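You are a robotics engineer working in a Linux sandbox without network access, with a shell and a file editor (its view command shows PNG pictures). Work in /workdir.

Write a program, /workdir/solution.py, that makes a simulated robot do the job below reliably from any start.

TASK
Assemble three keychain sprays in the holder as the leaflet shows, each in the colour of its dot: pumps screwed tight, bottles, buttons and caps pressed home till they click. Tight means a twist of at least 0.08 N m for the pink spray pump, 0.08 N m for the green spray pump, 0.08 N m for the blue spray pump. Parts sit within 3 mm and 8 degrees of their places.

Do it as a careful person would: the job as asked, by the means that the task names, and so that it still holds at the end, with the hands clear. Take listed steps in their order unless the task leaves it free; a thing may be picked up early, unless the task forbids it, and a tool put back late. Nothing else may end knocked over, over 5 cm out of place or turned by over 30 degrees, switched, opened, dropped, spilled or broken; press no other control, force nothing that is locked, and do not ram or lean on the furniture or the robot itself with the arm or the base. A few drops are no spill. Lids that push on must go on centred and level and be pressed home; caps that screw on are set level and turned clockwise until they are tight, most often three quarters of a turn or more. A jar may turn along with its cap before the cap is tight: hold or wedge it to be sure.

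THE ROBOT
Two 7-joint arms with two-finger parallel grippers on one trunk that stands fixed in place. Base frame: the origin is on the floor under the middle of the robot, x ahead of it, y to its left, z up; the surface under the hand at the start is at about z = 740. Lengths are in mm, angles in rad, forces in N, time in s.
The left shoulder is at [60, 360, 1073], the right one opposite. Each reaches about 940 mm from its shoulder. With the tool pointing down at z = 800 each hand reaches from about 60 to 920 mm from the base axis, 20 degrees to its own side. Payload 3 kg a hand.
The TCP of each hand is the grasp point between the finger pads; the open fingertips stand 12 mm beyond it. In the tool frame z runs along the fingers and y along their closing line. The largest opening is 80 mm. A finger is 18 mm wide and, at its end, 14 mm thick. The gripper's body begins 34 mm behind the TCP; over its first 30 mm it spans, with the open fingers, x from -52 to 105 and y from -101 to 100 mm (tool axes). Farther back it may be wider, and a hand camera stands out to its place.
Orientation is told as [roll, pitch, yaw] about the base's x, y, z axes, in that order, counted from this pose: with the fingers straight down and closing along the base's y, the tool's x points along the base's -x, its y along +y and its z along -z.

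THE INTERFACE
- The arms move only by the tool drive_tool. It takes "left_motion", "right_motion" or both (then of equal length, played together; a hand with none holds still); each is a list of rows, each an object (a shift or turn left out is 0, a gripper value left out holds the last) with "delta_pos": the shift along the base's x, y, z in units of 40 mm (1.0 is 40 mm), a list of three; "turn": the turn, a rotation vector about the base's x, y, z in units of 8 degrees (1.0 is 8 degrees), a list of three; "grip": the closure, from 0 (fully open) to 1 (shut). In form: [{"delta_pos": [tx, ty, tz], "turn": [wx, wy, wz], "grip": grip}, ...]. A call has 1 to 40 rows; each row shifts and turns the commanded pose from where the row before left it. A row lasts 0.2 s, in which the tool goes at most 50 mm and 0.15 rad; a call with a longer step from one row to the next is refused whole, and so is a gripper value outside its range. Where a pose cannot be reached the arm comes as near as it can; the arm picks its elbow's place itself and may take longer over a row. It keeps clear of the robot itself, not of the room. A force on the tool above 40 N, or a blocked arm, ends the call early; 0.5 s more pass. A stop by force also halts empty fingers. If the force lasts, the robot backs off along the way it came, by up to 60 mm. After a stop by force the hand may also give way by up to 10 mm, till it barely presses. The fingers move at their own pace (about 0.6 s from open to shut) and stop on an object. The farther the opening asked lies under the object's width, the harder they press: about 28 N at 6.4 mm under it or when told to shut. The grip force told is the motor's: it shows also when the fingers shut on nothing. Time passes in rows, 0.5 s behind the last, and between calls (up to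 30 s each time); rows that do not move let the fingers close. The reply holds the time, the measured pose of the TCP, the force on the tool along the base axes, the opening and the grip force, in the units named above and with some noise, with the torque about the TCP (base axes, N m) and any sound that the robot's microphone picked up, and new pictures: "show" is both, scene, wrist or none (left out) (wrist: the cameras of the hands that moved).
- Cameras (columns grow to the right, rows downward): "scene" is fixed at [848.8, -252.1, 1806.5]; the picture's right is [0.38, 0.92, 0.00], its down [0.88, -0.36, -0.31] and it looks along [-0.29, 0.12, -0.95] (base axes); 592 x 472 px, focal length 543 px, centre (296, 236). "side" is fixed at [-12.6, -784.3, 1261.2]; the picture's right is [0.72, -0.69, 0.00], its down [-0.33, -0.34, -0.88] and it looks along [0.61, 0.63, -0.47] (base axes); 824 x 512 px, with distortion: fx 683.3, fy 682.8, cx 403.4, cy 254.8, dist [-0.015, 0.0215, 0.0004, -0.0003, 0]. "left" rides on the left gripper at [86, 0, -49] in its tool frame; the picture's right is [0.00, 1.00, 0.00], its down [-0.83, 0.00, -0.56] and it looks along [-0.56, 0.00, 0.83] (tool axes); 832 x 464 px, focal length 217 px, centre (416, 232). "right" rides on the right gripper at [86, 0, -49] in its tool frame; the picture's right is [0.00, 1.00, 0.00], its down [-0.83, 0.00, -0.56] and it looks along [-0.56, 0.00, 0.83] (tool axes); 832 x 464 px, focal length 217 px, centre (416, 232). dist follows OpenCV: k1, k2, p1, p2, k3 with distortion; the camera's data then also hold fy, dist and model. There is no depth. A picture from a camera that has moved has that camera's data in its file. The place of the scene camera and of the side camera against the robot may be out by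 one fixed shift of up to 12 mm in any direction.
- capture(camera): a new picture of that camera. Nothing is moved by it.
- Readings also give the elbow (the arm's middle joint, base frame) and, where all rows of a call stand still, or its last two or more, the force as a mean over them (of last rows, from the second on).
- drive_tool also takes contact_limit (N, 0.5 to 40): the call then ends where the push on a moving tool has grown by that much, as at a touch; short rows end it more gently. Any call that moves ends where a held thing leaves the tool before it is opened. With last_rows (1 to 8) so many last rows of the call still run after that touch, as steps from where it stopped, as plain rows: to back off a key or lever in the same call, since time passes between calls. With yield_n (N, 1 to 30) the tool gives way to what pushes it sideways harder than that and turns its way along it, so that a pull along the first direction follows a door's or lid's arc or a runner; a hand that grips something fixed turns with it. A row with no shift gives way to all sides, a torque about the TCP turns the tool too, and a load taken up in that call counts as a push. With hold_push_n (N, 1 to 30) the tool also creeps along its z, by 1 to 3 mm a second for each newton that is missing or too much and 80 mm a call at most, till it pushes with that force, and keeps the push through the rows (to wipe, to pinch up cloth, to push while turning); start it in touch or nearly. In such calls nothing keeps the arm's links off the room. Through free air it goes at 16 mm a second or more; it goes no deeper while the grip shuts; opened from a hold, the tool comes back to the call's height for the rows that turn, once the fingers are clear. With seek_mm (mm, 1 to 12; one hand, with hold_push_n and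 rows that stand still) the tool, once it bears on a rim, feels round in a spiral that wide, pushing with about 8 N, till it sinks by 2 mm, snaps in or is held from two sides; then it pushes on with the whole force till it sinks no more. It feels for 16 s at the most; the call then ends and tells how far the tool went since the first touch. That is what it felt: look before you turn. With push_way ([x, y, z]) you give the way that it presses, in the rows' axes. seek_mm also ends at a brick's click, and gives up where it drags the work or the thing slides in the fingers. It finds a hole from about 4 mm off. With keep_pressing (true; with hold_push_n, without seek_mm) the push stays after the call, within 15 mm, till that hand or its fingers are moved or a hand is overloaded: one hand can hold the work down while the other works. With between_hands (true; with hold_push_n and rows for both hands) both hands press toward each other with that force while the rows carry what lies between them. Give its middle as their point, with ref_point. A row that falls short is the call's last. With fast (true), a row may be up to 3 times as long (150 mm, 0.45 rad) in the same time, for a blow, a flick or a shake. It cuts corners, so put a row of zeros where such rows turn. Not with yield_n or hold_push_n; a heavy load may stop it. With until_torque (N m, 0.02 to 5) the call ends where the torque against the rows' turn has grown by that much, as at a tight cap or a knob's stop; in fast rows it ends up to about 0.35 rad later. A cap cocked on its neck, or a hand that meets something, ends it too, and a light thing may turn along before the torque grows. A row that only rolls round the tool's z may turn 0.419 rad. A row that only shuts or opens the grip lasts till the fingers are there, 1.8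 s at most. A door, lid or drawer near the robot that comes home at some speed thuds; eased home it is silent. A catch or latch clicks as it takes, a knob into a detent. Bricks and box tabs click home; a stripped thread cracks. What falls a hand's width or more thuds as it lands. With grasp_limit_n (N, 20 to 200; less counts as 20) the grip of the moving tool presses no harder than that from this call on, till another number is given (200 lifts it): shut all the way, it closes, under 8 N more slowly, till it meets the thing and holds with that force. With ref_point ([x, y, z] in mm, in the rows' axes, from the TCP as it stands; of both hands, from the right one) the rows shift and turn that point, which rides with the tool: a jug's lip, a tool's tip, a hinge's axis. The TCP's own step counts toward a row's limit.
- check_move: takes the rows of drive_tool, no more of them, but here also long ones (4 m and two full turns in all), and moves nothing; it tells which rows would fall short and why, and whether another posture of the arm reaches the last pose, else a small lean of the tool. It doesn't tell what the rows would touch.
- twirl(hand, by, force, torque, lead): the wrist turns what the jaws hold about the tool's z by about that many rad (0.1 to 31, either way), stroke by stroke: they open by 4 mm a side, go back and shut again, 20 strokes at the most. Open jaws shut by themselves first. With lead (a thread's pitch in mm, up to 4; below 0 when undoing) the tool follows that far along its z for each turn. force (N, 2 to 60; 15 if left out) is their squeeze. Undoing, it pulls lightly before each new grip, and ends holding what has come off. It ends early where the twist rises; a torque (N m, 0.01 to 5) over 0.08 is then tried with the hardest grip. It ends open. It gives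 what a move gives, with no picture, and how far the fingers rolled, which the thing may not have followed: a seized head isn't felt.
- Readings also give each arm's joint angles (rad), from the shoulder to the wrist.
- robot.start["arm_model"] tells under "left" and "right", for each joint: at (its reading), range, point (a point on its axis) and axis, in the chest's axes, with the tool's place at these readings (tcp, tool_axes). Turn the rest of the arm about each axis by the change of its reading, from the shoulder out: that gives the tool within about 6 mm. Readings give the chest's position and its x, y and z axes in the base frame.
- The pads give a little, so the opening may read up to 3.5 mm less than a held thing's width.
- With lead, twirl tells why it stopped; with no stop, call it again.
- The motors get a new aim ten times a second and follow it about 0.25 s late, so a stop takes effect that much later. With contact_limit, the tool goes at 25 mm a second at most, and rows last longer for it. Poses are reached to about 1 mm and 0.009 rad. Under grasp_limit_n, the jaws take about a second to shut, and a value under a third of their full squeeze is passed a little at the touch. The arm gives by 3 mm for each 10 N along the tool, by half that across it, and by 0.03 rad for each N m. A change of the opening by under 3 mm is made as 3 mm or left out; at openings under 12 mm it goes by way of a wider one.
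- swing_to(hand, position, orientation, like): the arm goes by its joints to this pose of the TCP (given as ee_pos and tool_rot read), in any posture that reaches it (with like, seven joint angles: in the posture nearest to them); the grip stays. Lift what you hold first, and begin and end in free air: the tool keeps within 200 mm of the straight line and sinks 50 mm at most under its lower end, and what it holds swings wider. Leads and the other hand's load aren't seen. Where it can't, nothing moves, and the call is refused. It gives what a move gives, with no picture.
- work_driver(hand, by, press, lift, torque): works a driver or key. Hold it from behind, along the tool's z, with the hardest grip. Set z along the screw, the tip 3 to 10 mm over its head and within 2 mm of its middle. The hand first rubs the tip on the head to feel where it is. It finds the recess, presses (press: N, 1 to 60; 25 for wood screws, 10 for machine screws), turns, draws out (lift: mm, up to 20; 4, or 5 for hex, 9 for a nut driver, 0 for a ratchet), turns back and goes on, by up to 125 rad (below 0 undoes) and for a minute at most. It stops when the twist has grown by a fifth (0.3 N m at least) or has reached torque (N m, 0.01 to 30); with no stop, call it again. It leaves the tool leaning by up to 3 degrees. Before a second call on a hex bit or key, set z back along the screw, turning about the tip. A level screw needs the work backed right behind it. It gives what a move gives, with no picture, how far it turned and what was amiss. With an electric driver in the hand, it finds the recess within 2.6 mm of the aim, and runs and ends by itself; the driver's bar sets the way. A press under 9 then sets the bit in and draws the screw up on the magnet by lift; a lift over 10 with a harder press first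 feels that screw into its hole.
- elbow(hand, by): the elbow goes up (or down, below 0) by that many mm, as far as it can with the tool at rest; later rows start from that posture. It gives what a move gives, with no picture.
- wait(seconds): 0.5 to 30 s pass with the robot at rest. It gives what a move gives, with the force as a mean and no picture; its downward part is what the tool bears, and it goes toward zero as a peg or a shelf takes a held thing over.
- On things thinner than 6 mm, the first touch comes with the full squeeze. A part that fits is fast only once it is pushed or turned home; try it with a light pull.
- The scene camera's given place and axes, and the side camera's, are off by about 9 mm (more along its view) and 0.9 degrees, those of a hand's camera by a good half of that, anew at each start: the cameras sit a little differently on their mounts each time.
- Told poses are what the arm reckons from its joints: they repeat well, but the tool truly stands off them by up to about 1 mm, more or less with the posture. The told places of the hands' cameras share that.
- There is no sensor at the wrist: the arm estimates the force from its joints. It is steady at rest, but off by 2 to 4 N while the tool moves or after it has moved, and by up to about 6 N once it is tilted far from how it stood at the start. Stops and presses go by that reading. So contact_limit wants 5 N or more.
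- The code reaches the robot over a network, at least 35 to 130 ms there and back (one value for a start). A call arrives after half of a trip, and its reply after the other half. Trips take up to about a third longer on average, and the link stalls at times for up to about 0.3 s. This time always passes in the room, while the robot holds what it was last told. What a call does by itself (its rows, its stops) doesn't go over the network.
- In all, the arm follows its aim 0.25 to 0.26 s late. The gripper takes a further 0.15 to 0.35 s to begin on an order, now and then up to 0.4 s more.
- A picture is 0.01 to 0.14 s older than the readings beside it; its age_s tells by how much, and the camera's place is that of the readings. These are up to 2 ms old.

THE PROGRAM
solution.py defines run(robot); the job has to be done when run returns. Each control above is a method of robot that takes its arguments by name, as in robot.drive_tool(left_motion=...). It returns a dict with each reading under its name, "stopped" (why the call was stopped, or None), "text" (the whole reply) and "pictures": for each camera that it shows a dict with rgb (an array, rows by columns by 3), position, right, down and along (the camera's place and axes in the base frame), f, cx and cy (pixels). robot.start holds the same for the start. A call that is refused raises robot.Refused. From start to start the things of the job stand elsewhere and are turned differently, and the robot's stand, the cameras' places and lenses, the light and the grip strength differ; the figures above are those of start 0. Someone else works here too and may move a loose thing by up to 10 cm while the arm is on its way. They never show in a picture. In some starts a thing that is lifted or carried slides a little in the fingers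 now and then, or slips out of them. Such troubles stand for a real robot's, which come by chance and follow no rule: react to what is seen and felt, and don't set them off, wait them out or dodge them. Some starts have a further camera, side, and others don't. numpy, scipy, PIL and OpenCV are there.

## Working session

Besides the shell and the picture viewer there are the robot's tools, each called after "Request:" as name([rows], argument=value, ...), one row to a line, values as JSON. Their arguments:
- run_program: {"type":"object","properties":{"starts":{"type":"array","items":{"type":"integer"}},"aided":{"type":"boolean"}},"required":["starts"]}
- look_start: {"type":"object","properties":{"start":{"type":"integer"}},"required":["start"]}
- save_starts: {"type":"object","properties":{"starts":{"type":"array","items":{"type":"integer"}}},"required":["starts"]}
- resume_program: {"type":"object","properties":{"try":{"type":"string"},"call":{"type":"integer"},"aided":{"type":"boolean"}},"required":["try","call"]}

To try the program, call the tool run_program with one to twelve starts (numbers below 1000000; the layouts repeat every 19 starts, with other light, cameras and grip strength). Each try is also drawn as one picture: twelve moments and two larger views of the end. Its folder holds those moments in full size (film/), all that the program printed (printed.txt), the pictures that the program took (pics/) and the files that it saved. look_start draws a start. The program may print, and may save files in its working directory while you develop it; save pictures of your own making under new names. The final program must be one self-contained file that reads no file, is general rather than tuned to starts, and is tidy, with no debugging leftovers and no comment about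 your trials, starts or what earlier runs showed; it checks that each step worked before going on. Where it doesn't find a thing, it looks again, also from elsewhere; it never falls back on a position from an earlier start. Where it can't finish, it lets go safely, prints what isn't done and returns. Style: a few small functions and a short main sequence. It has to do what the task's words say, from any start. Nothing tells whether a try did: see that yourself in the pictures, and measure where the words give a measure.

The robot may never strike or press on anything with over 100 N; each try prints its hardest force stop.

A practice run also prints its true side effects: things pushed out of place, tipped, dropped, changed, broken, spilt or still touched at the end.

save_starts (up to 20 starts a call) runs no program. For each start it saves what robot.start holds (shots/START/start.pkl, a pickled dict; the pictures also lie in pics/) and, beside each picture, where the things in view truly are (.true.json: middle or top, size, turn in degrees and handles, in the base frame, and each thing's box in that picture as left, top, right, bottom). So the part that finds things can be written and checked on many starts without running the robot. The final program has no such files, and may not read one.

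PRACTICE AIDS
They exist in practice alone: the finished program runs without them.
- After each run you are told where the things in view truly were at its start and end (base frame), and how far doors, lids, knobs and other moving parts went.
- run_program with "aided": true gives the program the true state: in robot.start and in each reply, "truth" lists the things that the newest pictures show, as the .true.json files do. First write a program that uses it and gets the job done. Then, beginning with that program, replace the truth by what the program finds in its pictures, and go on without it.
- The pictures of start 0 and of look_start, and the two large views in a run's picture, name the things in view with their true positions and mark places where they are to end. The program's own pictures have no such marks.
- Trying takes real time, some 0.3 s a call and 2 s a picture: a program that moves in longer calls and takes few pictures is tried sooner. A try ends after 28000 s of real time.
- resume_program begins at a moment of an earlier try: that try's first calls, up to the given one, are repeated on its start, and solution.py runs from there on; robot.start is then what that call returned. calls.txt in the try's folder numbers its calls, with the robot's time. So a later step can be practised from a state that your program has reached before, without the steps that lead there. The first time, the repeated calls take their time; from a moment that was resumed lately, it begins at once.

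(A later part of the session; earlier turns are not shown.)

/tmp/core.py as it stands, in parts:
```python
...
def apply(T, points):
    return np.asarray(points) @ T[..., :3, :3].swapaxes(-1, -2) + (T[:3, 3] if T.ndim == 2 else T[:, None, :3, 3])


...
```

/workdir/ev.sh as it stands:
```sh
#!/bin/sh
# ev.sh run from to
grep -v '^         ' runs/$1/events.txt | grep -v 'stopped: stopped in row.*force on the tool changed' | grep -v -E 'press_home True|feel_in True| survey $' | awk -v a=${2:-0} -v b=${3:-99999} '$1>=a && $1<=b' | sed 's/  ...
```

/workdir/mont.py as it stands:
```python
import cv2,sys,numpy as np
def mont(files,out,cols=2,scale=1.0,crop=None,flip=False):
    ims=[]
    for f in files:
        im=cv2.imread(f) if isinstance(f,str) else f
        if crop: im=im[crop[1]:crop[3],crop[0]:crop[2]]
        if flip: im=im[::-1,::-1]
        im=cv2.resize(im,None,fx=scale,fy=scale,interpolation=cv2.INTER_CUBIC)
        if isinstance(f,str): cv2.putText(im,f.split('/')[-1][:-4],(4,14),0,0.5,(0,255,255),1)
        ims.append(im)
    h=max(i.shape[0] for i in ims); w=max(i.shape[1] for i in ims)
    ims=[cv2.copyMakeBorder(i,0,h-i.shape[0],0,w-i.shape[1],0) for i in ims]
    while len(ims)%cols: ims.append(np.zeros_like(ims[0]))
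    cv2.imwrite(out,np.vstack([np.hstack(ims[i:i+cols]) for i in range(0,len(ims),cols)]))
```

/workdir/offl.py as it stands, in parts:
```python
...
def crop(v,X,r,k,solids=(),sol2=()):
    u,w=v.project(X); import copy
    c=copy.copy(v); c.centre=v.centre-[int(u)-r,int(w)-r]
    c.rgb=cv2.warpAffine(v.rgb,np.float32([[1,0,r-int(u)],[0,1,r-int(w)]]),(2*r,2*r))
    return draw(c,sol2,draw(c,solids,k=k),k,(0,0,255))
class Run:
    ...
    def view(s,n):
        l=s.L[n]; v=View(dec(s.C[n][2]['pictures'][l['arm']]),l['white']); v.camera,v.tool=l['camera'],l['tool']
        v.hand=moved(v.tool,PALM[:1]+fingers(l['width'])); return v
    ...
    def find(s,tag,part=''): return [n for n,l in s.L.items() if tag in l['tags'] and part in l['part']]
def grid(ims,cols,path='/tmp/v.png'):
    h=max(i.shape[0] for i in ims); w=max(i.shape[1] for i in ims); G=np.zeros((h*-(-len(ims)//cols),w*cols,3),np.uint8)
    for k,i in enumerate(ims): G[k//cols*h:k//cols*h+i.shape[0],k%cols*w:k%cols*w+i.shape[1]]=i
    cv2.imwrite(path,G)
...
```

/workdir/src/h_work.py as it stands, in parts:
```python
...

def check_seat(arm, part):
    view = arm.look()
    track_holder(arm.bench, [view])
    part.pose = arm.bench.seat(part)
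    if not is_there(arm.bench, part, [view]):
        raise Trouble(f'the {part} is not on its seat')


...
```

Request:
run_program(starts=[150,133,134,135,136,137,138,139,140,141,148,149], aided=true)

```text
start 150: the program ran to its end; ended at 1489 s after 887 calls; force stops 0; side effects: none; picture: runs/025_start150/film.png
truly, at the start (base frame, mm): pink bottle bumper middle [823.0, 265.0, 757.0], turned 174.0 degrees; pink key ring collar middle [593.0, 351.0, 762.0], turned -180.0 degrees; green bottle bumper middle [520.0, 176.0, 758.0], turned 123.0 degrees; green key ring collar middle [593.0, 211.0, 762.0], turned -180.0 degrees; blue bottle bumper middle [515.0, 279.0, 757.0], turned 109.0 degrees; blue key ring collar middle [593.0, 281.0, 762.0], turned -180.0 degrees; pink mini bottle middle [675.0, 191.0, 765.0], turned -32.0 degrees; pink spray pump middle [561.0, -82.0, 760.0], turned 92.0 degrees; pink spray button middle [592.0, -235.0, 754.0], turned -87.0 degrees; pink dust cap middle [638.0, -234.0, 760.0], turned 6.0 degrees; green mini bottle middle [725.0, 338.0, 765.0], turned 73.0 degrees; green spray pump middle [761.0, 121.0, 760.0], turned 160.0 degrees; green spray button middle [776.0, -157.0, 754.0], turned -177.0 degrees; green dust cap middle [749.0, -12.0, 760.0], turned 165.0 degrees; blue mini bottle middle [835.0, 341.0, 761.0], turned 0.0 degrees; blue spray pump middle [740.0, -324.0, 760.0], turned -175.0 degrees
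truly, at the end (base frame, mm): pink bottle bumper middle [692.0, 86.0, 769.0], turned 180.0 degrees; pink key ring collar middle [679.0, 86.0, 830.0], turned 179.0 degrees; green bottle bumper middle [691.0, 6.0, 769.0], turned 91.0 degrees; green key ring collar middle [679.0, 6.0, 829.0], turned -178.0 degrees; blue bottle bumper middle [691.0, -73.0, 769.0], turned -180.0 degrees; blue key ring collar middle [679.0, -72.0, 830.0], turned 179.0 degrees; pink mini bottle middle [692.0, 86.0, 802.0], turned 90.0 degrees; pink spray pump middle [692.0, 86.0, 814.0], turned -90.0 degrees; pink spray button middle [692.0, 86.0, 861.0], turned -91.0 degrees; pink dust cap middle [692.0, 86.0, 860.0], turned -27.0 degrees; green mini bottle middle [692.0, 6.0, 802.0], turned -179.0 degrees; green spray pump middle [692.0, 6.0, 814.0], turned 94.0 degrees; green spray button middle [692.0, 6.0, 861.0], turned -90.0 degrees; green dust cap middle [692.0, 6.0, 859.0], turned 166.0 degrees; blue mini bottle middle [691.0, -73.0, 802.0], turned 180.0 degrees; blue spray pump middle [691.0, -73.0, 814.0], turned -93.0 degrees
Trouble: the pink bumper cannot be brought to its seat
calls 887 t 1489.1

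start 133: the program ran to its end; ended at 1498 s after 898 calls; force stops 1, the hardest at 40 N; side effects: none; picture: runs/025_start133/film.png
truly, at the start (base frame, mm): pink bottle bumper middle [554.0, 93.0, 759.0], turned -150.0 degrees; pink key ring collar middle [543.0, 301.0, 762.0], turned -180.0 degrees; green bottle bumper middle [605.0, 328.0, 759.0], turned -78.0 degrees; green key ring collar middle [543.0, 161.0, 762.0], turned -180.0 degrees; blue bottle bumper middle [608.0, 238.0, 759.0], turned -13.0 degrees; blue key ring collar middle [543.0, 231.0, 762.0], turned -180.0 degrees; pink mini bottle middle [465.0, 3.0, 764.0], turned -180.0 degrees; pink spray pump middle [557.0, -564.0, 751.0], turned -139.0 degrees; pink spray button middle [559.0, -159.0, 754.0], turned -73.0 degrees; pink dust cap middle [636.0, -436.0, 760.0], turned 125.0 degrees; green mini bottle middle [735.0, 175.0, 765.0], turned -11.0 degrees; green spray pump middle [758.0, -6.0, 760.0], turned -66.0 degrees; green spray button middle [716.0, -452.0, 746.0], turned 178.0 degrees; green dust cap middle [484.0, -381.0, 760.0], turned 144.0 degrees; blue mini bottle middle [682.0, 221.0, 765.0], turned 57.0 degrees; blue spray pump middle [778.0, -345.0, 760.0], turned -47.0 degrees
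truly, at the end (base frame, mm): pink bottle bumper middle [642.0, 36.0, 769.0], turned -91.0 degrees; pink key ring collar middle [630.0, 36.0, 830.0], turned 179.0 degrees; green bottle bumper middle [642.0, -44.0, 769.0], turned -90.0 degrees; green key ring collar middle [629.0, -43.0, 829.0], turned 180.0 degrees; blue bottle bumper middle [641.0, -124.0, 769.0], turned 0.0 degrees; blue key ring collar middle [630.0, -124.0, 830.0], turned -180.0 degrees; pink mini bottle middle [642.0, 36.0, 802.0], turned 89.0 degrees; pink spray pump middle [642.0, 36.0, 814.0], turned -147.0 degrees; pink spray button middle [642.0, 36.0, 861.0], turned -89.0 degrees; pink dust cap middle [642.0, 36.0, 860.0], turned 125.0 degrees; green mini bottle middle [642.0, -44.0, 802.0], turned -180.0 degrees; green spray pump middle [642.0, -44.0, 814.0], turned -91.0 degrees; green spray button middle [642.0, -44.0, 861.0], turned -90.0 degrees; green dust cap middle [642.0, -44.0, 860.0], turned 143.0 degrees; blue mini bottle middle [641.0, -124.0, 802.0], turned 180.0 degrees; blue spray pump middle [641.0, -124.0, 814.0], turned -91.0 degrees
Trouble: the pink bumper is not where it was
calls 898 t 1497.9

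start 134: the program ran to its end; ended at 1395 s after 826 calls; force stops 0; side effects: none; picture: runs/025_start134/film.png
truly, at the start (base frame, mm): pink bottle bumper middle [699.0, 248.0, 759.0], turned 5.0 degrees; pink key ring collar middle [493.0, 301.0, 762.0], turned -180.0 degrees; green bottle bumper middle [611.0, 170.0, 759.0], turned 74.0 degrees; green key ring collar middle [493.0, 161.0, 762.0], turned -180.0 degrees; blue bottle bumper middle [497.0, -107.0, 759.0], turned -64.0 degrees; blue key ring collar middle [493.0, 231.0, 762.0], turned -180.0 degrees; pink mini bottle middle [595.0, 342.0, 765.0], turned 82.0 degrees; pink spray pump middle [433.0, -252.0, 760.0], turned 147.0 degrees; pink spray button middle [652.0, -146.0, 754.0], turned -46.0 degrees; pink dust cap middle [606.0, -257.0, 760.0], turned 151.0 degrees; green mini bottle middle [453.0, 385.0, 757.0], turned 86.0 degrees; green spray pump middle [684.0, -2.0, 760.0], turned 19.0 degrees; green spray button middle [447.0, -430.0, 754.0], turned -158.0 degrees; green dust cap middle [514.0, 15.0, 760.0], turned 93.0 degrees; blue mini bottle middle [529.0, 352.0, 765.0], turned 102.0 degrees; blue spray pump middle [528.0, -263.0, 760.0], turned 26.0 degrees
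truly, at the end (base frame, mm): pink bottle bumper middle [591.0, 37.0, 769.0], turned 0.0 degrees; pink key ring collar middle [580.0, 37.0, 830.0], turned -179.0 degrees; green bottle bumper middle [591.0, -44.0, 769.0], turned 90.0 degrees; green key ring collar middle [579.0, -43.0, 830.0], turned 180.0 degrees; blue bottle bumper middle [592.0, -123.0, 769.0], turned -89.0 degrees; blue key ring collar middle [579.0, -123.0, 829.0], turned -179.0 degrees; pink mini bottle middle [591.0, 37.0, 802.0], turned 90.0 degrees; pink spray pump middle [591.0, 37.0, 814.0], turned -90.0 degrees; pink spray button middle [591.0, 37.0, 861.0], turned -87.0 degrees; pink dust cap middle [591.0, 37.0, 860.0], turned 152.0 degrees; green mini bottle middle [591.0, -44.0, 802.0], turned -90.0 degrees; green spray pump middle [591.0, -44.0, 814.0], turned -88.0 degrees; green spray button middle [591.0, -44.0, 861.0], turned -89.0 degrees; green dust cap middle [591.0, -44.0, 860.0], turned -176.0 degrees; blue mini bottle middle [592.0, -123.0, 802.0], turned -179.0 degrees; blue spray pump middle [592.0, -123.0, 815.0], turned -62.0 degrees
Trouble: there is no room to pass the green pump on
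calls 826 t 1395.4

start 135: the program ran to its end; ended at 1392 s after 838 calls; force stops 0; side effects: none; picture: runs/025_start135/film.png
truly, at the start (base frame, mm): pink bottle bumper middle [667.0, 210.0, 759.0], turned -160.0 degrees; pink key ring collar middle [543.0, 301.0, 762.0], turned -180.0 degrees; green bottle bumper middle [628.0, 371.0, 756.0], turned 85.0 degrees; green key ring collar middle [543.0, 161.0, 762.0], turned -180.0 degrees; blue bottle bumper middle [468.0, 42.0, 757.0], turned -170.0 degrees; blue key ring collar middle [543.0, 231.0, 762.0], turned -180.0 degrees; pink mini bottle middle [725.0, -63.0, 765.0], turned -176.0 degrees; pink spray pump middle [665.0, -508.0, 751.0], turned 125.0 degrees; pink spray button middle [775.0, -402.0, 746.0], turned -128.0 degrees; pink dust cap middle [656.0, -280.0, 760.0], turned -43.0 degrees; green mini bottle middle [617.0, 300.0, 765.0], turned -173.0 degrees; green spray pump middle [739.0, -450.0, 752.0], turned 164.0 degrees; green spray button middle [668.0, -218.0, 754.0], turned 13.0 degrees; green dust cap middle [531.0, -455.0, 752.0], turned -161.0 degrees; blue mini bottle middle [745.0, 172.0, 765.0], turned 167.0 degrees; blue spray pump middle [498.0, -175.0, 760.0], turned -56.0 degrees
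truly, at the end (base frame, mm): pink bottle bumper middle [641.0, 36.0, 769.0], turned -89.0 degrees; pink key ring collar middle [628.0, 36.0, 829.0], turned -180.0 degrees; green bottle bumper middle [642.0, -44.0, 769.0], turned 90.0 degrees; green key ring collar middle [629.0, -44.0, 830.0], turned -180.0 degrees; blue bottle bumper middle [642.0, -124.0, 769.0], turned -179.0 degrees; blue key ring collar middle [629.0, -124.0, 829.0], turned -179.0 degrees; pink mini bottle middle [641.0, 36.0, 802.0], turned -90.0 degrees; pink spray pump middle [641.0, 36.0, 814.0], turned 95.0 degrees; pink spray button middle [641.0, 36.0, 861.0], turned -88.0 degrees; pink dust cap middle [641.0, 36.0, 860.0], turned -44.0 degrees; green mini bottle middle [642.0, -44.0, 802.0], turned -180.0 degrees; green spray pump middle [642.0, -44.0, 814.0], turned -93.0 degrees; green spray button middle [642.0, -44.0, 861.0], turned -88.0 degrees; green dust cap middle [642.0, -44.0, 860.0], turned -161.0 degrees; blue mini bottle middle [642.0, -124.0, 802.0], turned -179.0 degrees; blue spray pump middle [642.0, -124.0, 814.0], turned -89.0 degrees
calls 838 t 1391.7

start 136: the program ran to its end; ended at 1397 s after 790 calls; force stops 0; side effects: none; picture: runs/025_start136/film.png
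truly, at the start (base frame, mm): pink bottle bumper middle [489.0, 89.0, 759.0], turned 56.0 degrees; pink key ring collar middle [493.0, 401.0, 762.0], turned -180.0 degrees; green bottle bumper middle [616.0, 413.0, 759.0], turned -76.0 degrees; green key ring collar middle [493.0, 261.0, 762.0], turned -180.0 degrees; blue bottle bumper middle [713.0, 391.0, 759.0], turned -139.0 degrees; blue key ring collar middle [493.0, 331.0, 762.0], turned -180.0 degrees; pink mini bottle middle [706.0, 208.0, 765.0], turned -90.0 degrees; pink spray pump middle [468.0, -99.0, 760.0], turned 40.0 degrees; pink spray button middle [522.0, -246.0, 754.0], turned 99.0 degrees; pink dust cap middle [526.0, -122.0, 760.0], turned 78.0 degrees; green mini bottle middle [438.0, 264.0, 765.0], turned -73.0 degrees; green spray pump middle [701.0, 58.0, 760.0], turned 110.0 degrees; green spray button middle [570.0, -102.0, 754.0], turned -165.0 degrees; green dust cap middle [432.0, 74.0, 760.0], turned -27.0 degrees; blue mini bottle middle [646.0, 257.0, 765.0], turned 102.0 degrees; blue spray pump middle [605.0, -354.0, 752.0], turned 115.0 degrees
truly, at the end (base frame, mm): pink bottle bumper middle [591.0, 137.0, 769.0], turned 90.0 degrees; pink key ring collar middle [580.0, 137.0, 830.0], turned -180.0 degrees; green bottle bumper middle [591.0, 57.0, 769.0], turned -90.0 degrees; green key ring collar middle [579.0, 57.0, 830.0], turned -180.0 degrees; blue bottle bumper middle [590.0, -23.0, 769.0], turned -90.0 degrees; blue key ring collar middle [579.0, -22.0, 830.0], turned 178.0 degrees; pink mini bottle middle [591.0, 137.0, 802.0], turned 90.0 degrees; pink spray pump middle [591.0, 137.0, 814.0], turned -85.0 degrees; pink spray button middle [591.0, 137.0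, 861.0], turned -88.0 degrees; pink dust cap middle [591.0, 137.0, 860.0], turned 77.0 degrees; green mini bottle middle [591.0, 57.0, 802.0], turned -180.0 degrees; green spray pump middle [591.0, 57.0, 814.0], turned -93.0 degrees; green spray button middle [591.0, 56.0, 861.0], turned -91.0 degrees; green dust cap middle [591.0, 56.0, 860.0], turned -29.0 degrees; blue mini bottle middle [590.0, -23.0, 802.0], turned -179.0 degrees; blue spray pump middle [590.0, -23.0, 814.0], turned -89.0 degrees
calls 790 t 1397.2

start 137: the program ran to its end; ended at 1501 s after 868 calls; force stops 0; side effects: none; picture: runs/025_start137/film.png
truly, at the start (base frame, mm): pink bottle bumper middle [464.0, 511.0, 758.0], turned -178.0 degrees; pink key ring collar middle [443.0, 451.0, 762.0], turned -180.0 degrees; green bottle bumper middle [630.0, 373.0, 759.0], turned -89.0 degrees; green key ring collar middle [443.0, 311.0, 762.0], turned -180.0 degrees; blue bottle bumper middle [640.0, 293.0, 759.0], turned -100.0 degrees; blue key ring collar middle [443.0, 381.0, 762.0], turned -180.0 degrees; pink mini bottle middle [358.0, 404.0, 761.0], turned -180.0 degrees; pink spray pump middle [634.0, -296.0, 760.0], turned 74.0 degrees; pink spray button middle [376.0, 31.0, 754.0], turned -47.0 degrees; pink dust cap middle [468.0, -321.0, 751.0], turned -10.0 degrees; green mini bottle middle [403.0, 498.0, 765.0], turned -39.0 degrees; green spray pump middle [428.0, -127.0, 760.0], turned 154.0 degrees; green spray button middle [639.0, -31.0, 754.0], turned 52.0 degrees; green dust cap middle [528.0, -129.0, 760.0], turned -40.0 degrees; blue mini bottle middle [617.0, 220.0, 765.0], turned -116.0 degrees; blue spray pump middle [465.0,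 -2.0, 764.0], turned 161.0 degrees
truly, at the end (base frame, mm): pink bottle bumper middle [541.0, 186.0, 769.0], turned 179.0 degrees; pink key ring collar middle [530.0, 187.0, 830.0], turned -180.0 degrees; green bottle bumper middle [541.0, 107.0, 769.0], turned -90.0 degrees; green key ring collar middle [529.0, 106.0, 830.0], turned 180.0 degrees; blue bottle bumper middle [540.0, 27.0, 769.0], turned -90.0 degrees; blue key ring collar middle [528.0, 27.0, 830.0], turned 179.0 degrees; pink mini bottle middle [541.0, 186.0, 802.0], turned 89.0 degrees; pink spray pump middle [541.0, 186.0, 814.0], turned -74.0 degrees; pink spray button middle [541.0, 186.0, 861.0], turned -89.0 degrees; pink dust cap middle [541.0, 186.0, 860.0], turned -135.0 degrees; green mini bottle middle [541.0, 107.0, 802.0], turned 180.0 degrees; green spray pump middle [541.0, 107.0, 814.0], turned -89.0 degrees; green spray button middle [541.0, 107.0, 861.0], turned -89.0 degrees; green dust cap middle [541.0, 107.0, 860.0], turned -41.0 degrees; blue mini bottle middle [540.0, 27.0, 802.0], turned -180.0 degrees; blue spray pump middle [540.0, 27.0, 814.0], turned 92.0 degrees
calls 868 t 1500.5

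start 138: the program ran to its end; ended at 1271 s after 743 calls; force stops 0; side effects: none; picture: runs/025_start138/film.png
truly, at the start (base frame, mm): pink bottle bumper middle [628.0, 72.0, 759.0], turned 20.0 degrees; pink key ring collar middle [443.0, 351.0, 762.0], turned -180.0 degrees; green bottle bumper middle [423.0, 79.0, 759.0], turned 52.0 degrees; green key ring collar middle [443.0, 211.0, 762.0], turned -180.0 degrees; blue bottle bumper middle [614.0, -42.0, 759.0], turned -107.0 degrees; blue key ring collar middle [443.0, 281.0, 762.0], turned -180.0 degrees; pink mini bottle middle [409.0, 144.0, 765.0], turned -65.0 degrees; pink spray pump middle [497.0, -277.0, 758.0], turned 0.0 degrees; pink spray button middle [447.0, -71.0, 754.0], turned -26.0 degrees; pink dust cap middle [449.0, -137.0, 760.0], turned 41.0 degrees; green mini bottle middle [639.0, 159.0, 765.0], turned 11.0 degrees; green spray pump middle [567.0, -173.0, 760.0], turned -88.0 degrees; green spray button middle [448.0, -281.0, 754.0], turned -137.0 degrees; green dust cap middle [498.0, -175.0, 760.0], turned -179.0 degrees; blue mini bottle middle [504.0, 194.0, 765.0], turned -164.0 degrees; blue spray pump middle [399.0, -77.0, 760.0], turned -144.0 degrees
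truly, at the end (base frame, mm): pink bottle bumper middle [541.0, 87.0, 769.0], turned 1.0 degrees; pink key ring collar middle [528.0, 87.0, 829.0], turned -180.0 degrees; green bottle bumper middle [541.0, 6.0, 769.0], turned 89.0 degrees; green key ring collar middle [528.0, 6.0, 829.0], turned 180.0 degrees; blue bottle bumper middle [541.0, -74.0, 769.0], turned 179.0 degrees; blue key ring collar middle [528.0, -74.0, 829.0], turned 179.0 degrees; pink mini bottle middle [541.0, 87.0, 802.0], turned 91.0 degrees; pink spray pump middle [541.0, 87.0, 814.0], turned -138.0 degrees; pink spray button middle [541.0, 86.0, 861.0], turned -90.0 degrees; pink dust cap middle [541.0, 86.0, 860.0], turned 40.0 degrees; green mini bottle middle [541.0, 6.0, 802.0], turned 179.0 degrees; green spray pump middle [541.0, 6.0, 814.0], turned -90.0 degrees; green spray button middle [541.0, 6.0, 861.0], turned -92.0 degrees; green dust cap middle [541.0, 6.0, 860.0], turned -180.0 degrees; blue mini bottle middle [541.0, -74.0, 802.0], turned 179.0 degrees; blue spray pump middle [541.0, -74.0, 814.0], turned -92.0 degrees
calls 743 t 1270.6

start 139: the program ran to its end; ended at 1352 s after 801 calls; force stops 0; side effects: none; picture: runs/025_start139/film.png
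truly, at the start (base frame, mm): pink bottle bumper middle [556.0, -6.0, 759.0], turned 37.0 degrees; pink key ring collar middle [543.0, 301.0, 762.0], turned -180.0 degrees; green bottle bumper middle [640.0, 197.0, 759.0], turned -64.0 degrees; green key ring collar middle [543.0, 161.0, 762.0], turned -180.0 degrees; blue bottle bumper middle [710.0, 49.0, 759.0], turned 171.0 degrees; blue key ring collar middle [543.0, 231.0, 762.0], turned -180.0 degrees; pink mini bottle middle [664.0, 310.0, 765.0], turned -29.0 degrees; pink spray pump middle [473.0, -258.0, 751.0], turned -154.0 degrees; pink spray button middle [754.0, -147.0, 754.0], turned 137.0 degrees; pink dust cap middle [482.0, 53.0, 760.0], turned 77.0 degrees; green mini bottle middle [745.0, -24.0, 765.0], turned -176.0 degrees; green spray pump middle [664.0, -216.0, 760.0], turned -167.0 degrees; green spray button middle [496.0, -122.0, 754.0], turned -62.0 degrees; green dust cap middle [559.0, -206.0, 760.0], turned 72.0 degrees; blue mini bottle middle [736.0, 330.0, 765.0], turned 64.0 degrees; blue spray pump middle [508.0, -408.0, 760.0], turned 32.0 degrees
truly, at the end (base frame, mm): pink bottle bumper middle [642.0, 37.0, 769.0], turned 90.0 degrees; pink key ring collar middle [630.0, 37.0, 830.0], turned 179.0 degrees; green bottle bumper middle [641.0, -43.0, 769.0], turned 0.0 degrees; green key ring collar middle [628.0, -43.0, 829.0], turned -180.0 degrees; blue bottle bumper middle [640.0, -123.0, 769.0], turned 180.0 degrees; blue key ring collar middle [629.0, -123.0, 830.0], turned 180.0 degrees; pink mini bottle middle [642.0, 37.0, 802.0], turned 90.0 degrees; pink spray pump middle [642.0, 37.0, 814.0], turned -148.0 degrees; pink dust cap middle [642.0, 37.0, 860.0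], turned 80.0 degrees; green mini bottle middle [641.0, -43.0, 802.0], turned -180.0 degrees; green spray pump middle [641.0, -43.0, 814.0], turned -91.0 degrees; green spray button middle [641.0, -43.0, 861.0], turned -92.0 degrees; green dust cap middle [641.0, -43.0, 860.0], turned 70.0 degrees; blue mini bottle middle [640.0, -123.0, 802.0], turned 180.0 degrees; blue spray pump middle [640.0, -123.0, 814.0], turned -87.0 degrees; blue spray button middle [640.0, -123.0, 861.0], turned -89.0 degrees
Trouble: the pink bumper has been moved
calls 801 t 1352.2

start 140: the program ran to its end; ended at 1647 s after 965 calls; force stops 0; side effects: none; picture: runs/025_start140/film.png
truly, at the start (base frame, mm): pink bottle bumper middle [505.0, 35.0, 759.0], turned -149.0 degrees; pink key ring collar middle [493.0, 301.0, 762.0], turned 180.0 degrees; green bottle bumper middle [674.0, 6.0, 759.0], turned 86.0 degrees; green key ring collar middle [493.0, 161.0, 762.0], turned -180.0 degrees; blue bottle bumper middle [439.0, 48.0, 759.0], turned -93.0 degrees; blue key ring collar middle [493.0, 231.0, 762.0], turned 180.0 degrees; pink mini bottle middle [513.0, 99.0, 765.0], turned 19.0 degrees; pink spray pump middle [636.0, -228.0, 760.0], turned 128.0 degrees; pink spray button middle [452.0, -2.0, 754.0], turned 48.0 degrees; pink dust cap middle [697.0, -191.0, 760.0], turned -12.0 degrees; green mini bottle middle [686.0, 95.0, 765.0], turned -13.0 degrees; green spray pump middle [500.0, -22.0, 760.0], turned 129.0 degrees; green spray button middle [476.0, -195.0, 754.0], turned -119.0 degrees; green dust cap middle [515.0, -381.0, 760.0], turned -80.0 degrees; blue mini bottle middle [561.0, 199.0, 765.0], turned -93.0 degrees;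 blue spray pump middle [677.0, -143.0, 760.0], turned 54.0 degrees
truly, at the end (base frame, mm): pink bottle bumper middle [592.0, 34.0, 769.0], turned 178.0 degrees; pink key ring collar middle [579.0, 33.0, 830.0], turned 179.0 degrees; green bottle bumper middle [589.0, -46.0, 769.0], turned 88.0 degrees; green key ring collar middle [578.0, -47.0, 830.0], turned 180.0 degrees; blue bottle bumper middle [586.0, -127.0, 769.0], turned -91.0 degrees; blue key ring collar middle [573.0, -127.0, 829.0], turned 179.0 degrees; pink mini bottle middle [592.0, 34.0, 802.0], turned 88.0 degrees; pink spray pump middle [592.0, 34.0, 814.0], turned -79.0 degrees; pink spray button middle [592.0, 34.0, 861.0], turned -91.0 degrees; pink dust cap middle [592.0, 34.0, 860.0], turned -12.0 degrees; green mini bottle middle [589.0, -46.0, 802.0], turned 178.0 degrees; green spray pump middle [589.0, -46.0, 814.0], turned -88.0 degrees; green spray button middle [590.0, -46.0, 861.0], turned -94.0 degrees; green dust cap middle [590.0, -46.0, 860.0], turned -80.0 degrees; blue mini bottle middle [586.0, -127.0, 802.0], turned 179.0 degrees; blue spray pump middle [586.0, -127.0, 814.0], turned -73.0 degrees
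Trouble: the pink bumper slipped out of the hand
Trouble: the fingers missed the blue bottle
Trouble: the pink button slipped out of the hand
calls 965 t 1646.6

start 141: the program ran to its end; ended at 1359 s after 785 calls; force stops 0; side effects: none; picture: runs/025_start141/film.png
truly, at the start (base frame, mm): pink bottle bumper middle [727.0, 143.0, 759.0], turned 105.0 degrees; pink key ring collar middle [543.0, 301.0, 762.0], turned -180.0 degrees; green bottle bumper middle [689.0, 270.0, 759.0], turned -15.0 degrees; green key ring collar middle [543.0, 161.0, 762.0], turned -180.0 degrees; blue bottle bumper middle [739.0, -120.0, 759.0], turned 155.0 degrees; blue key ring collar middle [543.0, 231.0, 762.0], turned -180.0 degrees; pink mini bottle middle [478.0, 104.0, 765.0], turned 177.0 degrees; pink spray pump middle [630.0, -436.0, 760.0], turned -85.0 degrees; pink spray button middle [540.0, -195.0, 754.0], turned -9.0 degrees; pink dust cap middle [744.0, -172.0, 760.0], turned 5.0 degrees; green mini bottle middle [482.0, 323.0, 765.0], turned -164.0 degrees; green spray pump middle [549.0, -49.0, 760.0], turned 101.0 degrees; green spray button middle [554.0, -268.0, 754.0], turned 94.0 degrees; green dust cap middle [562.0, -401.0, 760.0], turned 30.0 degrees; blue mini bottle middle [804.0, 304.0, 757.0], turned -17.0 degrees; blue spray pump middle [459.0, -273.0, 751.0], turned -171.0 degrees
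truly, at the end (base frame, mm): pink bottle bumper middle [641.0, 36.0, 769.0], turned -180.0 degrees; pink key ring collar middle [628.0, 36.0, 830.0], turned -178.0 degrees; green bottle bumper middle [641.0, -43.0, 769.0], turned -90.0 degrees; green key ring collar middle [630.0, -44.0, 830.0], turned -178.0 degrees; blue bottle bumper middle [641.0, -123.0, 769.0], turned -180.0 degrees; blue key ring collar middle [630.0, -125.0, 830.0], turned -179.0 degrees; pink mini bottle middle [641.0, 36.0, 802.0], turned 90.0 degrees; pink spray pump middle [641.0, 36.0, 814.0], turned -34.0 degrees; pink spray button middle [641.0, 36.0, 861.0], turned -91.0 degrees; pink dust cap middle [641.0, 36.0, 860.0], turned 6.0 degrees; green mini bottle middle [641.0, -43.0, 802.0], turned -180.0 degrees; green spray pump middle [641.0, -43.0, 814.0], turned -105.0 degrees; green spray button middle [641.0, -43.0, 861.0], turned -90.0 degrees; green dust cap middle [641.0, -43.0, 860.0], turned 26.0 degrees; blue mini bottle middle [641.0, -123.0, 802.0], turned -90.0 degrees; blue spray pump middle [641.0, -123.0, 814.0], turned 34.0 degrees
calls 785 t 1359.0

start 148: the program ran to its end; ended at 1446 s after 849 calls; force stops 0; side effects: none; picture: runs/025_start148/film.png
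truly, at the start (base frame, mm): pink bottle bumper middle [526.0, 37.0, 759.0], turned 111.0 degrees; pink key ring collar middle [593.0, 351.0, 762.0], turned 180.0 degrees; green bottle bumper middle [558.0, 140.0, 759.0], turned -105.0 degrees; green key ring collar middle [593.0, 211.0, 762.0], turned -180.0 degrees; blue bottle bumper middle [559.0, -29.0, 759.0], turned -36.0 degrees; blue key ring collar middle [593.0, 281.0, 762.0], turned -180.0 degrees; pink mini bottle middle [604.0, 71.0, 765.0], turned 110.0 degrees; pink spray pump middle [825.0, -96.0, 751.0], turned -7.0 degrees; pink spray button middle [587.0, 27.0, 754.0], turned -136.0 degrees; pink dust cap middle [757.0, -134.0, 760.0], turned 166.0 degrees; green mini bottle middle [681.0, 296.0, 765.0], turned 25.0 degrees; green spray pump middle [743.0, -399.0, 760.0], turned -158.0 degrees; green spray button middle [543.0, -350.0, 754.0], turned -42.0 degrees; green dust cap middle [503.0, -101.0, 751.0], turned -90.0 degrees; blue mini bottle middle [849.0, 264.0, 757.0], turned 17.0 degrees; blue spray pump middle [620.0, -313.0, 760.0], turned 123.0 degrees
truly, at the end (base frame, mm): pink bottle bumper middle [691.0, 86.0, 769.0], turned 91.0 degrees; pink key ring collar middle [678.0, 86.0, 829.0], turned -179.0 degrees; green bottle bumper middle [691.0, 5.0, 769.0], turned -90.0 degrees; green key ring collar middle [678.0, 5.0, 829.0], turned 180.0 degrees; blue bottle bumper middle [691.0, -74.0, 769.0], turned -90.0 degrees; blue key ring collar middle [679.0, -75.0, 830.0], turned -179.0 degrees; pink mini bottle middle [691.0, 86.0, 802.0], turned 91.0 degrees; pink spray pump middle [691.0, 86.0, 814.0], turned -35.0 degrees; pink spray button middle [691.0, 86.0, 861.0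], turned -91.0 degrees; pink dust cap middle [691.0, 86.0, 860.0], turned 165.0 degrees; green mini bottle middle [691.0, 5.0, 802.0], turned 180.0 degrees; green spray pump middle [691.0, 5.0, 814.0], turned -113.0 degrees; green spray button middle [691.0, 5.0, 861.0], turned -89.0 degrees; green dust cap middle [691.0, 5.0, 860.0], turned 163.0 degrees; blue mini bottle middle [691.0, -74.0, 802.0], turned 90.0 degrees; blue spray pump middle [691.0, -74.0, 814.0], turned -92.0 degrees
calls 849 t 1446.0

start 149: the program ran to its end; ended at 1710 s after 1040 calls; force stops 0; side effects: none; picture: runs/025_start149/film.png
truly, at the start (base frame, mm): pink bottle bumper middle [428.0, 488.0, 759.0], turned 172.0 degrees; pink key ring collar middle [493.0, 451.0, 762.0], turned -180.0 degrees; green bottle bumper middle [421.0, 270.0, 758.0], turned -129.0 degrees; green key ring collar middle [493.0, 311.0, 762.0], turned -180.0 degrees; blue bottle bumper middle [692.0, 190.0, 759.0], turned -4.0 degrees; blue key ring collar middle [493.0, 381.0, 762.0], turned -180.0 degrees; pink mini bottle middle [669.0, 30.0, 765.0], turned 166.0 degrees; pink spray pump middle [577.0, -120.0, 760.0], turned 52.0 degrees; pink spray button middle [457.0, -183.0, 754.0], turned 120.0 degrees; pink dust cap middle [457.0, 146.0, 760.0], turned -87.0 degrees; green mini bottle middle [480.0, 503.0, 765.0], turned 85.0 degrees; green spray pump middle [618.0, -266.0, 760.0], turned 146.0 degrees; green spray button middle [722.0, -82.0, 747.0], turned -88.0 degrees; green dust cap middle [665.0, -291.0, 760.0], turned -146.0 degrees; blue mini bottle middle [458.0, 200.0, 765.0], turned 142.0 degrees; blue spray pump middle [456.0, -49.0, 760.0],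 turned 127.0 degrees
truly, at the end (base frame, mm): pink bottle bumper middle [592.0, 185.0, 769.0], turned 179.0 degrees; pink key ring collar middle [580.0, 186.0, 830.0], turned -179.0 degrees; green bottle bumper middle [591.0, 106.0, 769.0], turned -90.0 degrees; green key ring collar middle [580.0, 105.0, 830.0], turned -178.0 degrees; blue bottle bumper middle [591.0, 25.0, 769.0], turned 0.0 degrees; blue key ring collar middle [580.0, 25.0, 830.0], turned -179.0 degrees; pink mini bottle middle [592.0, 185.0, 802.0], turned 90.0 degrees; pink spray pump middle [592.0, 185.0, 814.0], turned -86.0 degrees; pink spray button middle [592.0, 186.0, 861.0], turned -91.0 degrees; pink dust cap middle [592.0, 186.0, 860.0], turned -90.0 degrees; green mini bottle middle [591.0, 106.0, 802.0], turned 89.0 degrees; green spray pump middle [591.0, 106.0, 814.0], turned -94.0 degrees; green spray button middle [591.0, 106.0, 861.0], turned -88.0 degrees; green dust cap middle [591.0, 106.0, 860.0], turned -115.0 degrees; blue mini bottle middle [591.0, 25.0, 802.0], turned 179.0 degrees; blue spray pump middle [591.0, 25.0, 814.0], turned -89.0 degrees
Trouble: the pink bottle has been moved
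Trouble: the pink button slipped out of the hand
Trouble: the green button does not go on
calls 1040 t 1710.0
```

```bash
cd /workdir; export OMP_NUM_THREADS=1 OPENBLAS_NUM_THREADS=1; ls runs/025_start133 runs/025_start133/film; for s in 150 133 134 135 136 137 138 139 140 141 148 149; do echo == $s; grep -c "heard: snap" runs/025_start$s/events.txt; grep -n "TROUBLE\|thud\|pop\|passed its\|crack\|feel_in False" runs/025_start$s/events.txt; grep "lower .*pump" runs/025_start$s/events.txt | awk '{printf "%s ", $7}'; echo; done
```

```text
runs/025_start133:
calls.pkl
calls.txt
events.txt
film
film.png
looks.pkl
pics
printed.txt
solution.py

runs/025_start133/film:
00_0s.png
01_34s.png
02_96s.png
03_144s.png
04_227s.png
05_316s.png
06_486s.png
07_667s.png
08_821s.png
09_1038s.png
10_1297s.png
11_1498s.png
== 150
10
40: 134    231 TROUBLE the pink bumper cannot be brought to its seat
242: 854   1438        heard: snap, pop
-0.9 2.7 3.3 2.7 
== 133
9
21:  44     88       stopped: stopped in row 7 (left hand): the force on the tool passed its limit a
44: 156    271 TROUBLE the pink bumper is not where it was
-0.4 -0.7 3.6 4.1 4.6 
== 134
9
140: 500    811 TROUBLE there is no room to pass the green pump on
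3.0 -0.1 3.5 4.0 
== 135
9
-0.8 -0.2 3.5 3.5 2.8 
== 136
9
74: 260    420 TROUBLE the left arm has no free way
75: 267    430 TROUBLE the left arm has no free way
-0.0 -0.1 4.7 -0.6 4.7 4.2 
== 137
9
85: 296    471 TROUBLE the left arm has no free way
86: 301    477 TROUBLE the left arm has no free way
87: 308    486 TROUBLE the left arm has no free way
88: 308    486 TROUBLE the left arm finds no place to look from
4.6 4.1 -0.0 3.2 
== 138
9
0.0 3.3 3.5 3.8 
== 139
9
38: 114    195 TROUBLE the pink bumper has been moved
-0.3 4.5 4.6 3.7 
== 140
9
36:  99    177 TROUBLE the pink bumper slipped out of the hand
107: 333    533 TROUBLE the fingers missed the blue bottle
200: 718   1279 TROUBLE the pink button slipped out of the hand
-1.1 0.3 3.1 2.5 2.5 
== 141
9
-0.9 2.6 0.2 -0.6 2.8 2.6 
== 148
9
-0.2 5.5 2.0 5.2 
== 149
9
67: 216    361 TROUBLE the pink bottle has been moved
184: 671   1171        heard: thud
186: 671   1172 TROUBLE the pink button slipped out of the hand
231: 803   1364 feel_in False [-0.3 -3.4 5.4] 
250: 832   1402 feel_in False [0.2 -4.0 5.6] 
251: 833   1403 TROUBLE the green button does not go on
2.4 1.7 2.4 
```

```bash
cd /workdir; export OMP_NUM_THREADS=1 OPENBLAS_NUM_THREADS=1; ./ev.sh 025_start150 120 145 | uniq; echo; ./ev.sh 025_start150 820 890 | uniq; echo; ./ev.sh 025_start149 655 900 | uniq | cut -c1-170
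```

```text
 124 219 inspect pink bumper left err [1.5 -0.1 -2.2] tilt 9/0 
 124 219 orient pink bumper True views 2 err [1.5 -0.1 -2.2] tilt 9/0 
 132 230 take pink bumper left fit cost 0.3 w 39.3 
 134 231 measure_hold pink bumper left slide 5.7 d(tool) [3.7 -0.1 2.1] [0.0 -7.7 0.0] err [-0.7 1.4 -0.2] tilt 8/9 
 134 231 TROUBLE the pink bumper cannot be brought to its seat
 138 238 lower pink bumper over 0.4 F [-0.1 -1.6 1.1] 
 140 240 set_down left 

 823 1391 measure_hold pink cap right slide 0.4 d(tool) [0.0 0.0 0.0] [0.0 0.0 0.0] err [-0.3 -0.1 -1.2] tilt 0/0 
 826 1397 lower pink cap over -0.1 F [-1.1 0.6 3.8] 
 827 1397 heard: snap
 827 1399 press True F [-2.1 -0.3 11.7] z 867.7 
 830 1402 fit_part DONE pink cap err [-0.5 -0.3 -0.7] tilt 0/0 
 839 1419 inspect green cap right err [0.8 -0.2 -0.7] tilt 0/0 
 839 1419 orient green cap True views 2 err [0.8 -0.2 -0.7] tilt 0/0 
 847 1430 take green cap right fit cost 0.8 w 21.3 
 849 1431 measure_hold green cap right slide 0.3 d(tool) [0.0 0.0 0.0] [-0.0 -0.0 0.0] err [-0.1 -0.4 -2.1] tilt 0/0 
 852 1436 lower green cap over 0.1 F [0.0 1.4 3.0] 
 854 1438 heard: snap, pop
 854 1440 press True F [-2.4 1.0 15.6] z 867.4 
 855 1440 heard: snap
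 857 1444 fit_part DONE green cap err [-0.6 -0.2 0.3] tilt 0/0 
 866 1458 inspect blue cap right 
 866 1458 orient blue cap True views 2 
 874 1469 take blue cap right fit cost 2.0 w 21.4 
 876 1471 measure_hold blue cap right slide 1.2 d(tool) [0.0 0.0 0.0] [0.0 0.0 0.0] 
 879 1476 lower blue cap over 0.4 F [0.2 0.4 4.4] 
 881 1478 heard: snap
 881 1480 press True F [-1.4 -0.3 16.8] z 868.6 
 884 1483 fit_part DONE blue cap 

 659 1156 inspect pink button right err [0.4 0.1 0.6] tilt 90/0 yaw -7/120.0 
 661 1158 orient pink button True views 3 err [0.4 -1.7 0.6] tilt 0/0 yaw 32/120.0 
 669 1169 take pink button right fit cost 0.2 w 12.2 
 671 1171 heard: thud
 671 1171 stopped: stopped (right hand): the held thing left the tool; the commanded pose
 671 1172 TROUBLE the pink button slipped out of the hand
 710 1232 inspect pink button right err [0.5 -0.7 0.6] tilt 0/0 yaw 0/99.0 
 714 1240 orient pink button True views 3 err [0.4 -1.5 0.6] tilt 0/0 yaw 9/99.0 
 722 1252 take pink button right fit cost 0.2 w 12.2 
 727 1260 measure_hold pink button right slide 0.7 d(tool) [0.0 0.0 0.0] [0.0 0.0 0.0] err [0.7 -0.8 -0.1] tilt 0/0 yaw 180/-91.0 
 730 1262 heard: snap
 730 1265 lower pink button over -0.3 F [-1.3 -0.2 0.7] 
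 730 1265 press True F [-1.3 -0.2 0.7] z 868.6 
 736 1270 bearing pink button -2.5 err [0.7 -0.9 0.1] tilt 0/0 yaw 180/-91.0 
 737 1270 fit_part DONE pink button err [0.7 -0.9 0.1] tilt 0/0 yaw 180/-91.0 
 745 1282 inspect green button right err [-0.3 0.0 0.6] tilt 90/90 yaw 179/-89.0 
 745 1282 orient green button True views 2 err [-0.3 0.0 0.6] tilt 90/90 yaw 179/-89.0 
 756 1298 take green button right pass cost 2.8 w 11.8 
 763 1308 measure_hold green button right slide 2.6 d(tool) [1.4 -1.7 1.5] [0.0 -0.5 0.0] err [-1.1 0.0 0.2] tilt 46/45 yaw -90/23.0 
 771 1319 hand_over green button to left w 11.5 
 774 1323 measure_hold green button left slide 2.2 d(tool) [0.0 0.0 0.0] [0.0 0.0 0.0] err [-0.2 0.6 -0.2] tilt 0/7 yaw 179/-59.0 
 777 1327 lower green button over 0.1 F [0.7 2.9 1.3] 
 779 1331 press False F [-1.2 4.8 15.9] z 873.9 
 782 1335 lower green button over 0.2 F [0.6 2.3 2.2] 
 784 1338 press False F [-0.8 1.8 15.2] z 873.8 
 787 1342 lower green button over 5.4 F [1.8 1.7 1.2] 
 790 1346 lower green button over 0.2 F [1.7 3.2 3.2] 
 792 1350 press False F [0.6 3.1 15.2] z 874.2 
 795 1354 lower green button over 1.3 F [1.3 2.1 3.3] 
 797 1357 press False F [-0.6 2.5 16.1] z 873.7 
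 800 1361 lower green button over 6.3 F [1.7 1.4 3.5] 
 803 1364 lower green button over 5.4 F [1.5 2.7 0.3] 
 803 1364 feel_in False [-0.3 -3.4 5.4] 
 805 1365 measure_hold green button left slide 2.1 d(tool) [0.0 0.0 0.0] [0.0 0.0 0.0] err [-0.3 0.8 -0.0] tilt 0/7 yaw 180/-59.0 
 808 1370 lower green button over 1.0 F [0.5 2.6 3.5] 
 810 1373 press False F [-1.5 0.8 14.1] z 873.8 
 813 1378 lower green button over -0.2 F [0.9 2.3 0.7] 
 815 1381 press False F [0.8 0.7 13.9] z 873.9 
 818 1385 lower green button over 4.8 F [0.0 1.6 3.0] 
 821 1388 lower green button over 5.1 F [1.2 2.4 1.9] 
 824 1392 lower green button over 1.1 F [1.4 2.0 2.1] 
 826 1395 press False F [-0.8 1.9 14.7] z 873.6 
 829 1398 lower green button over 6.3 F [0.9 1.8 1.7] 
 832 1402 lower green button over 5.6 F [1.3 2.1 2.0] 
 832 1402 feel_in False [0.2 -4.0 5.6] 
 833 1403 TROUBLE the green button does not go on
 838 1412 lower green button over 0.6 F [1.6 1.3 2.7] 
 840 1414 set_down left 
 881 1480 inspect green button left err [2.6 0.0 0.6] tilt 0/0 yaw 0/-59.0 
 885 1488 orient green button True views 3 err [-0.3 -1.5 0.6] tilt 0/0 yaw -150/-59.0 
 895 1502 take green button left fit cost 0.2 w 12.2 
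 898 1505 measure_hold green button left slide 1.4 d(tool) [0.0 0.0 0.0] [0.0 0.0 0.0] err [-1.4 0.5 -0.4] tilt 0/0 yaw 180/-88.0 
```

View /workdir/runs/025_start149/film.png

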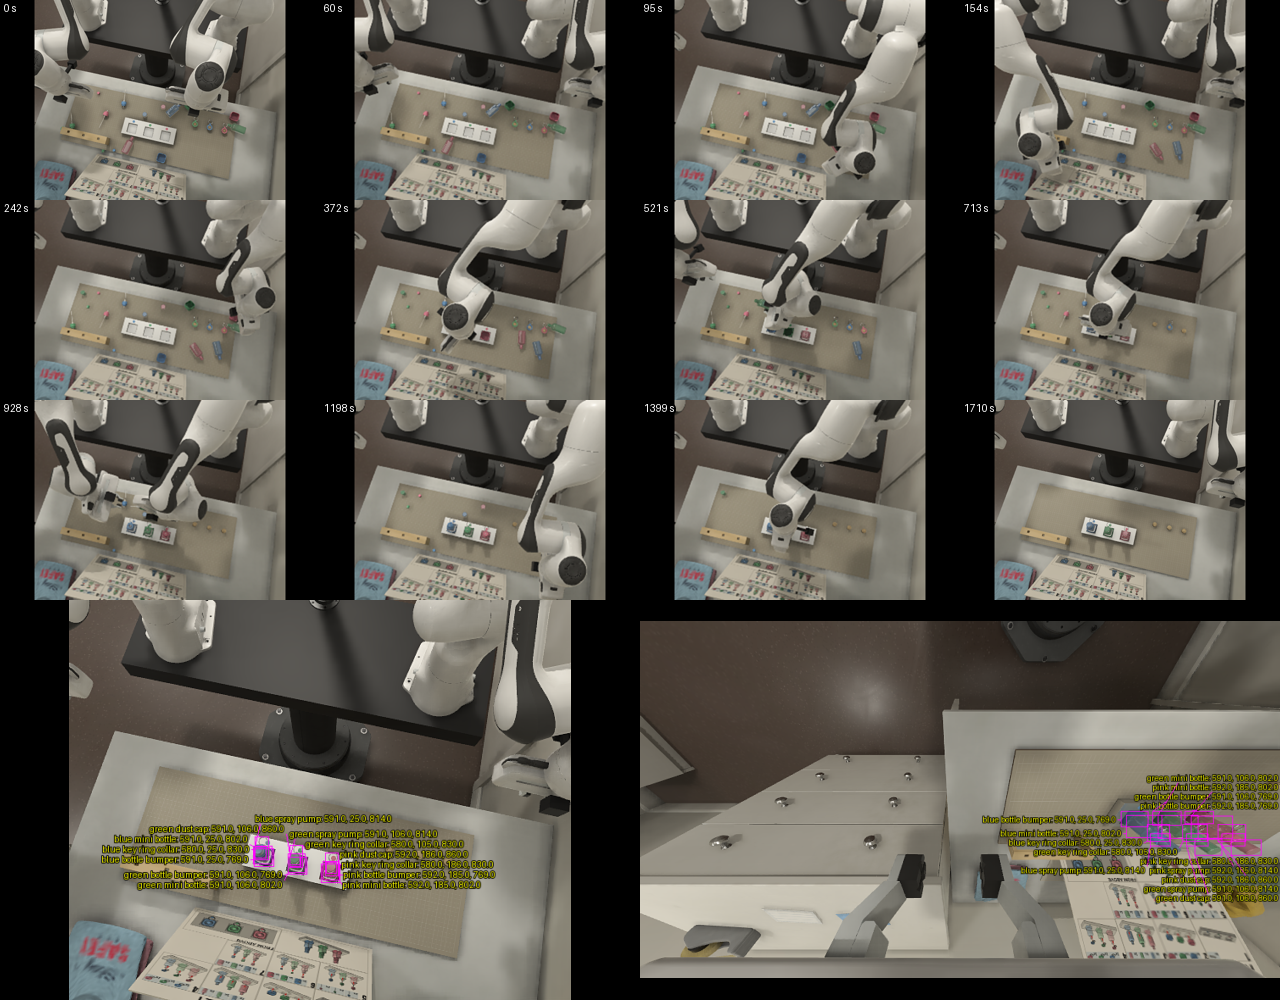

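```bash
cd /workdir; export OMP_NUM_THREADS=1 OPENBLAS_NUM_THREADS=1; cat > t59.py <<'E'
from offl import *
ims=[]
for d in sorted(glob.glob('runs/'+sys.argv[1]+'_*')):
    R=Run(d); n=[k for k in R.find('check_seat') if 'blue cap' in R.L[k]['part']][-1]; v=R.view(n); l=R.L[n]
    X=apply(l['holder'],(0,l['dots']['blue'][1],70)); im=crop(v,X,55,3); cv2.putText(im,d[9:],(3,14),0,.5,(0,255,255),1); ims.append(im)
    print(d,[x.split()[3:6] for x in open(d+'/events.txt') if 'bearing blue button' in x])
grid(ims,4)
E
python t59.py 025
```

```text
runs/025_start133 [['blue', 'button', '20.6'], ['blue', 'button', '0.5']]
runs/025_start134 [['blue', 'button', '-1.1']]
runs/025_start135 [['blue', 'button', '-4.2'], ['blue', 'button', '0.2']]
runs/025_start136 [['blue', 'button', '0.9']]
runs/025_start137 [['blue', 'button', '-13.7'], ['blue', 'button', '-0.4']]
runs/025_start138 [['blue', 'button', '4.8'], ['blue', 'button', '-0.5']]
runs/025_start139 [['blue', 'button', '1.5']]
runs/025_start140 [['blue', 'button', '-3.8']]
runs/025_start141 [['blue', 'button', '-1.2']]
runs/025_start148 [['blue', 'button', '90.0'], ['blue', 'button', '34.0'], ['blue', 'button', '-0.7']]
runs/025_start149 [['blue', 'button', '3.6']]
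runs/025_start150 [['blue', 'button', '-11.3'], ['blue', 'button', '0.8']]
```

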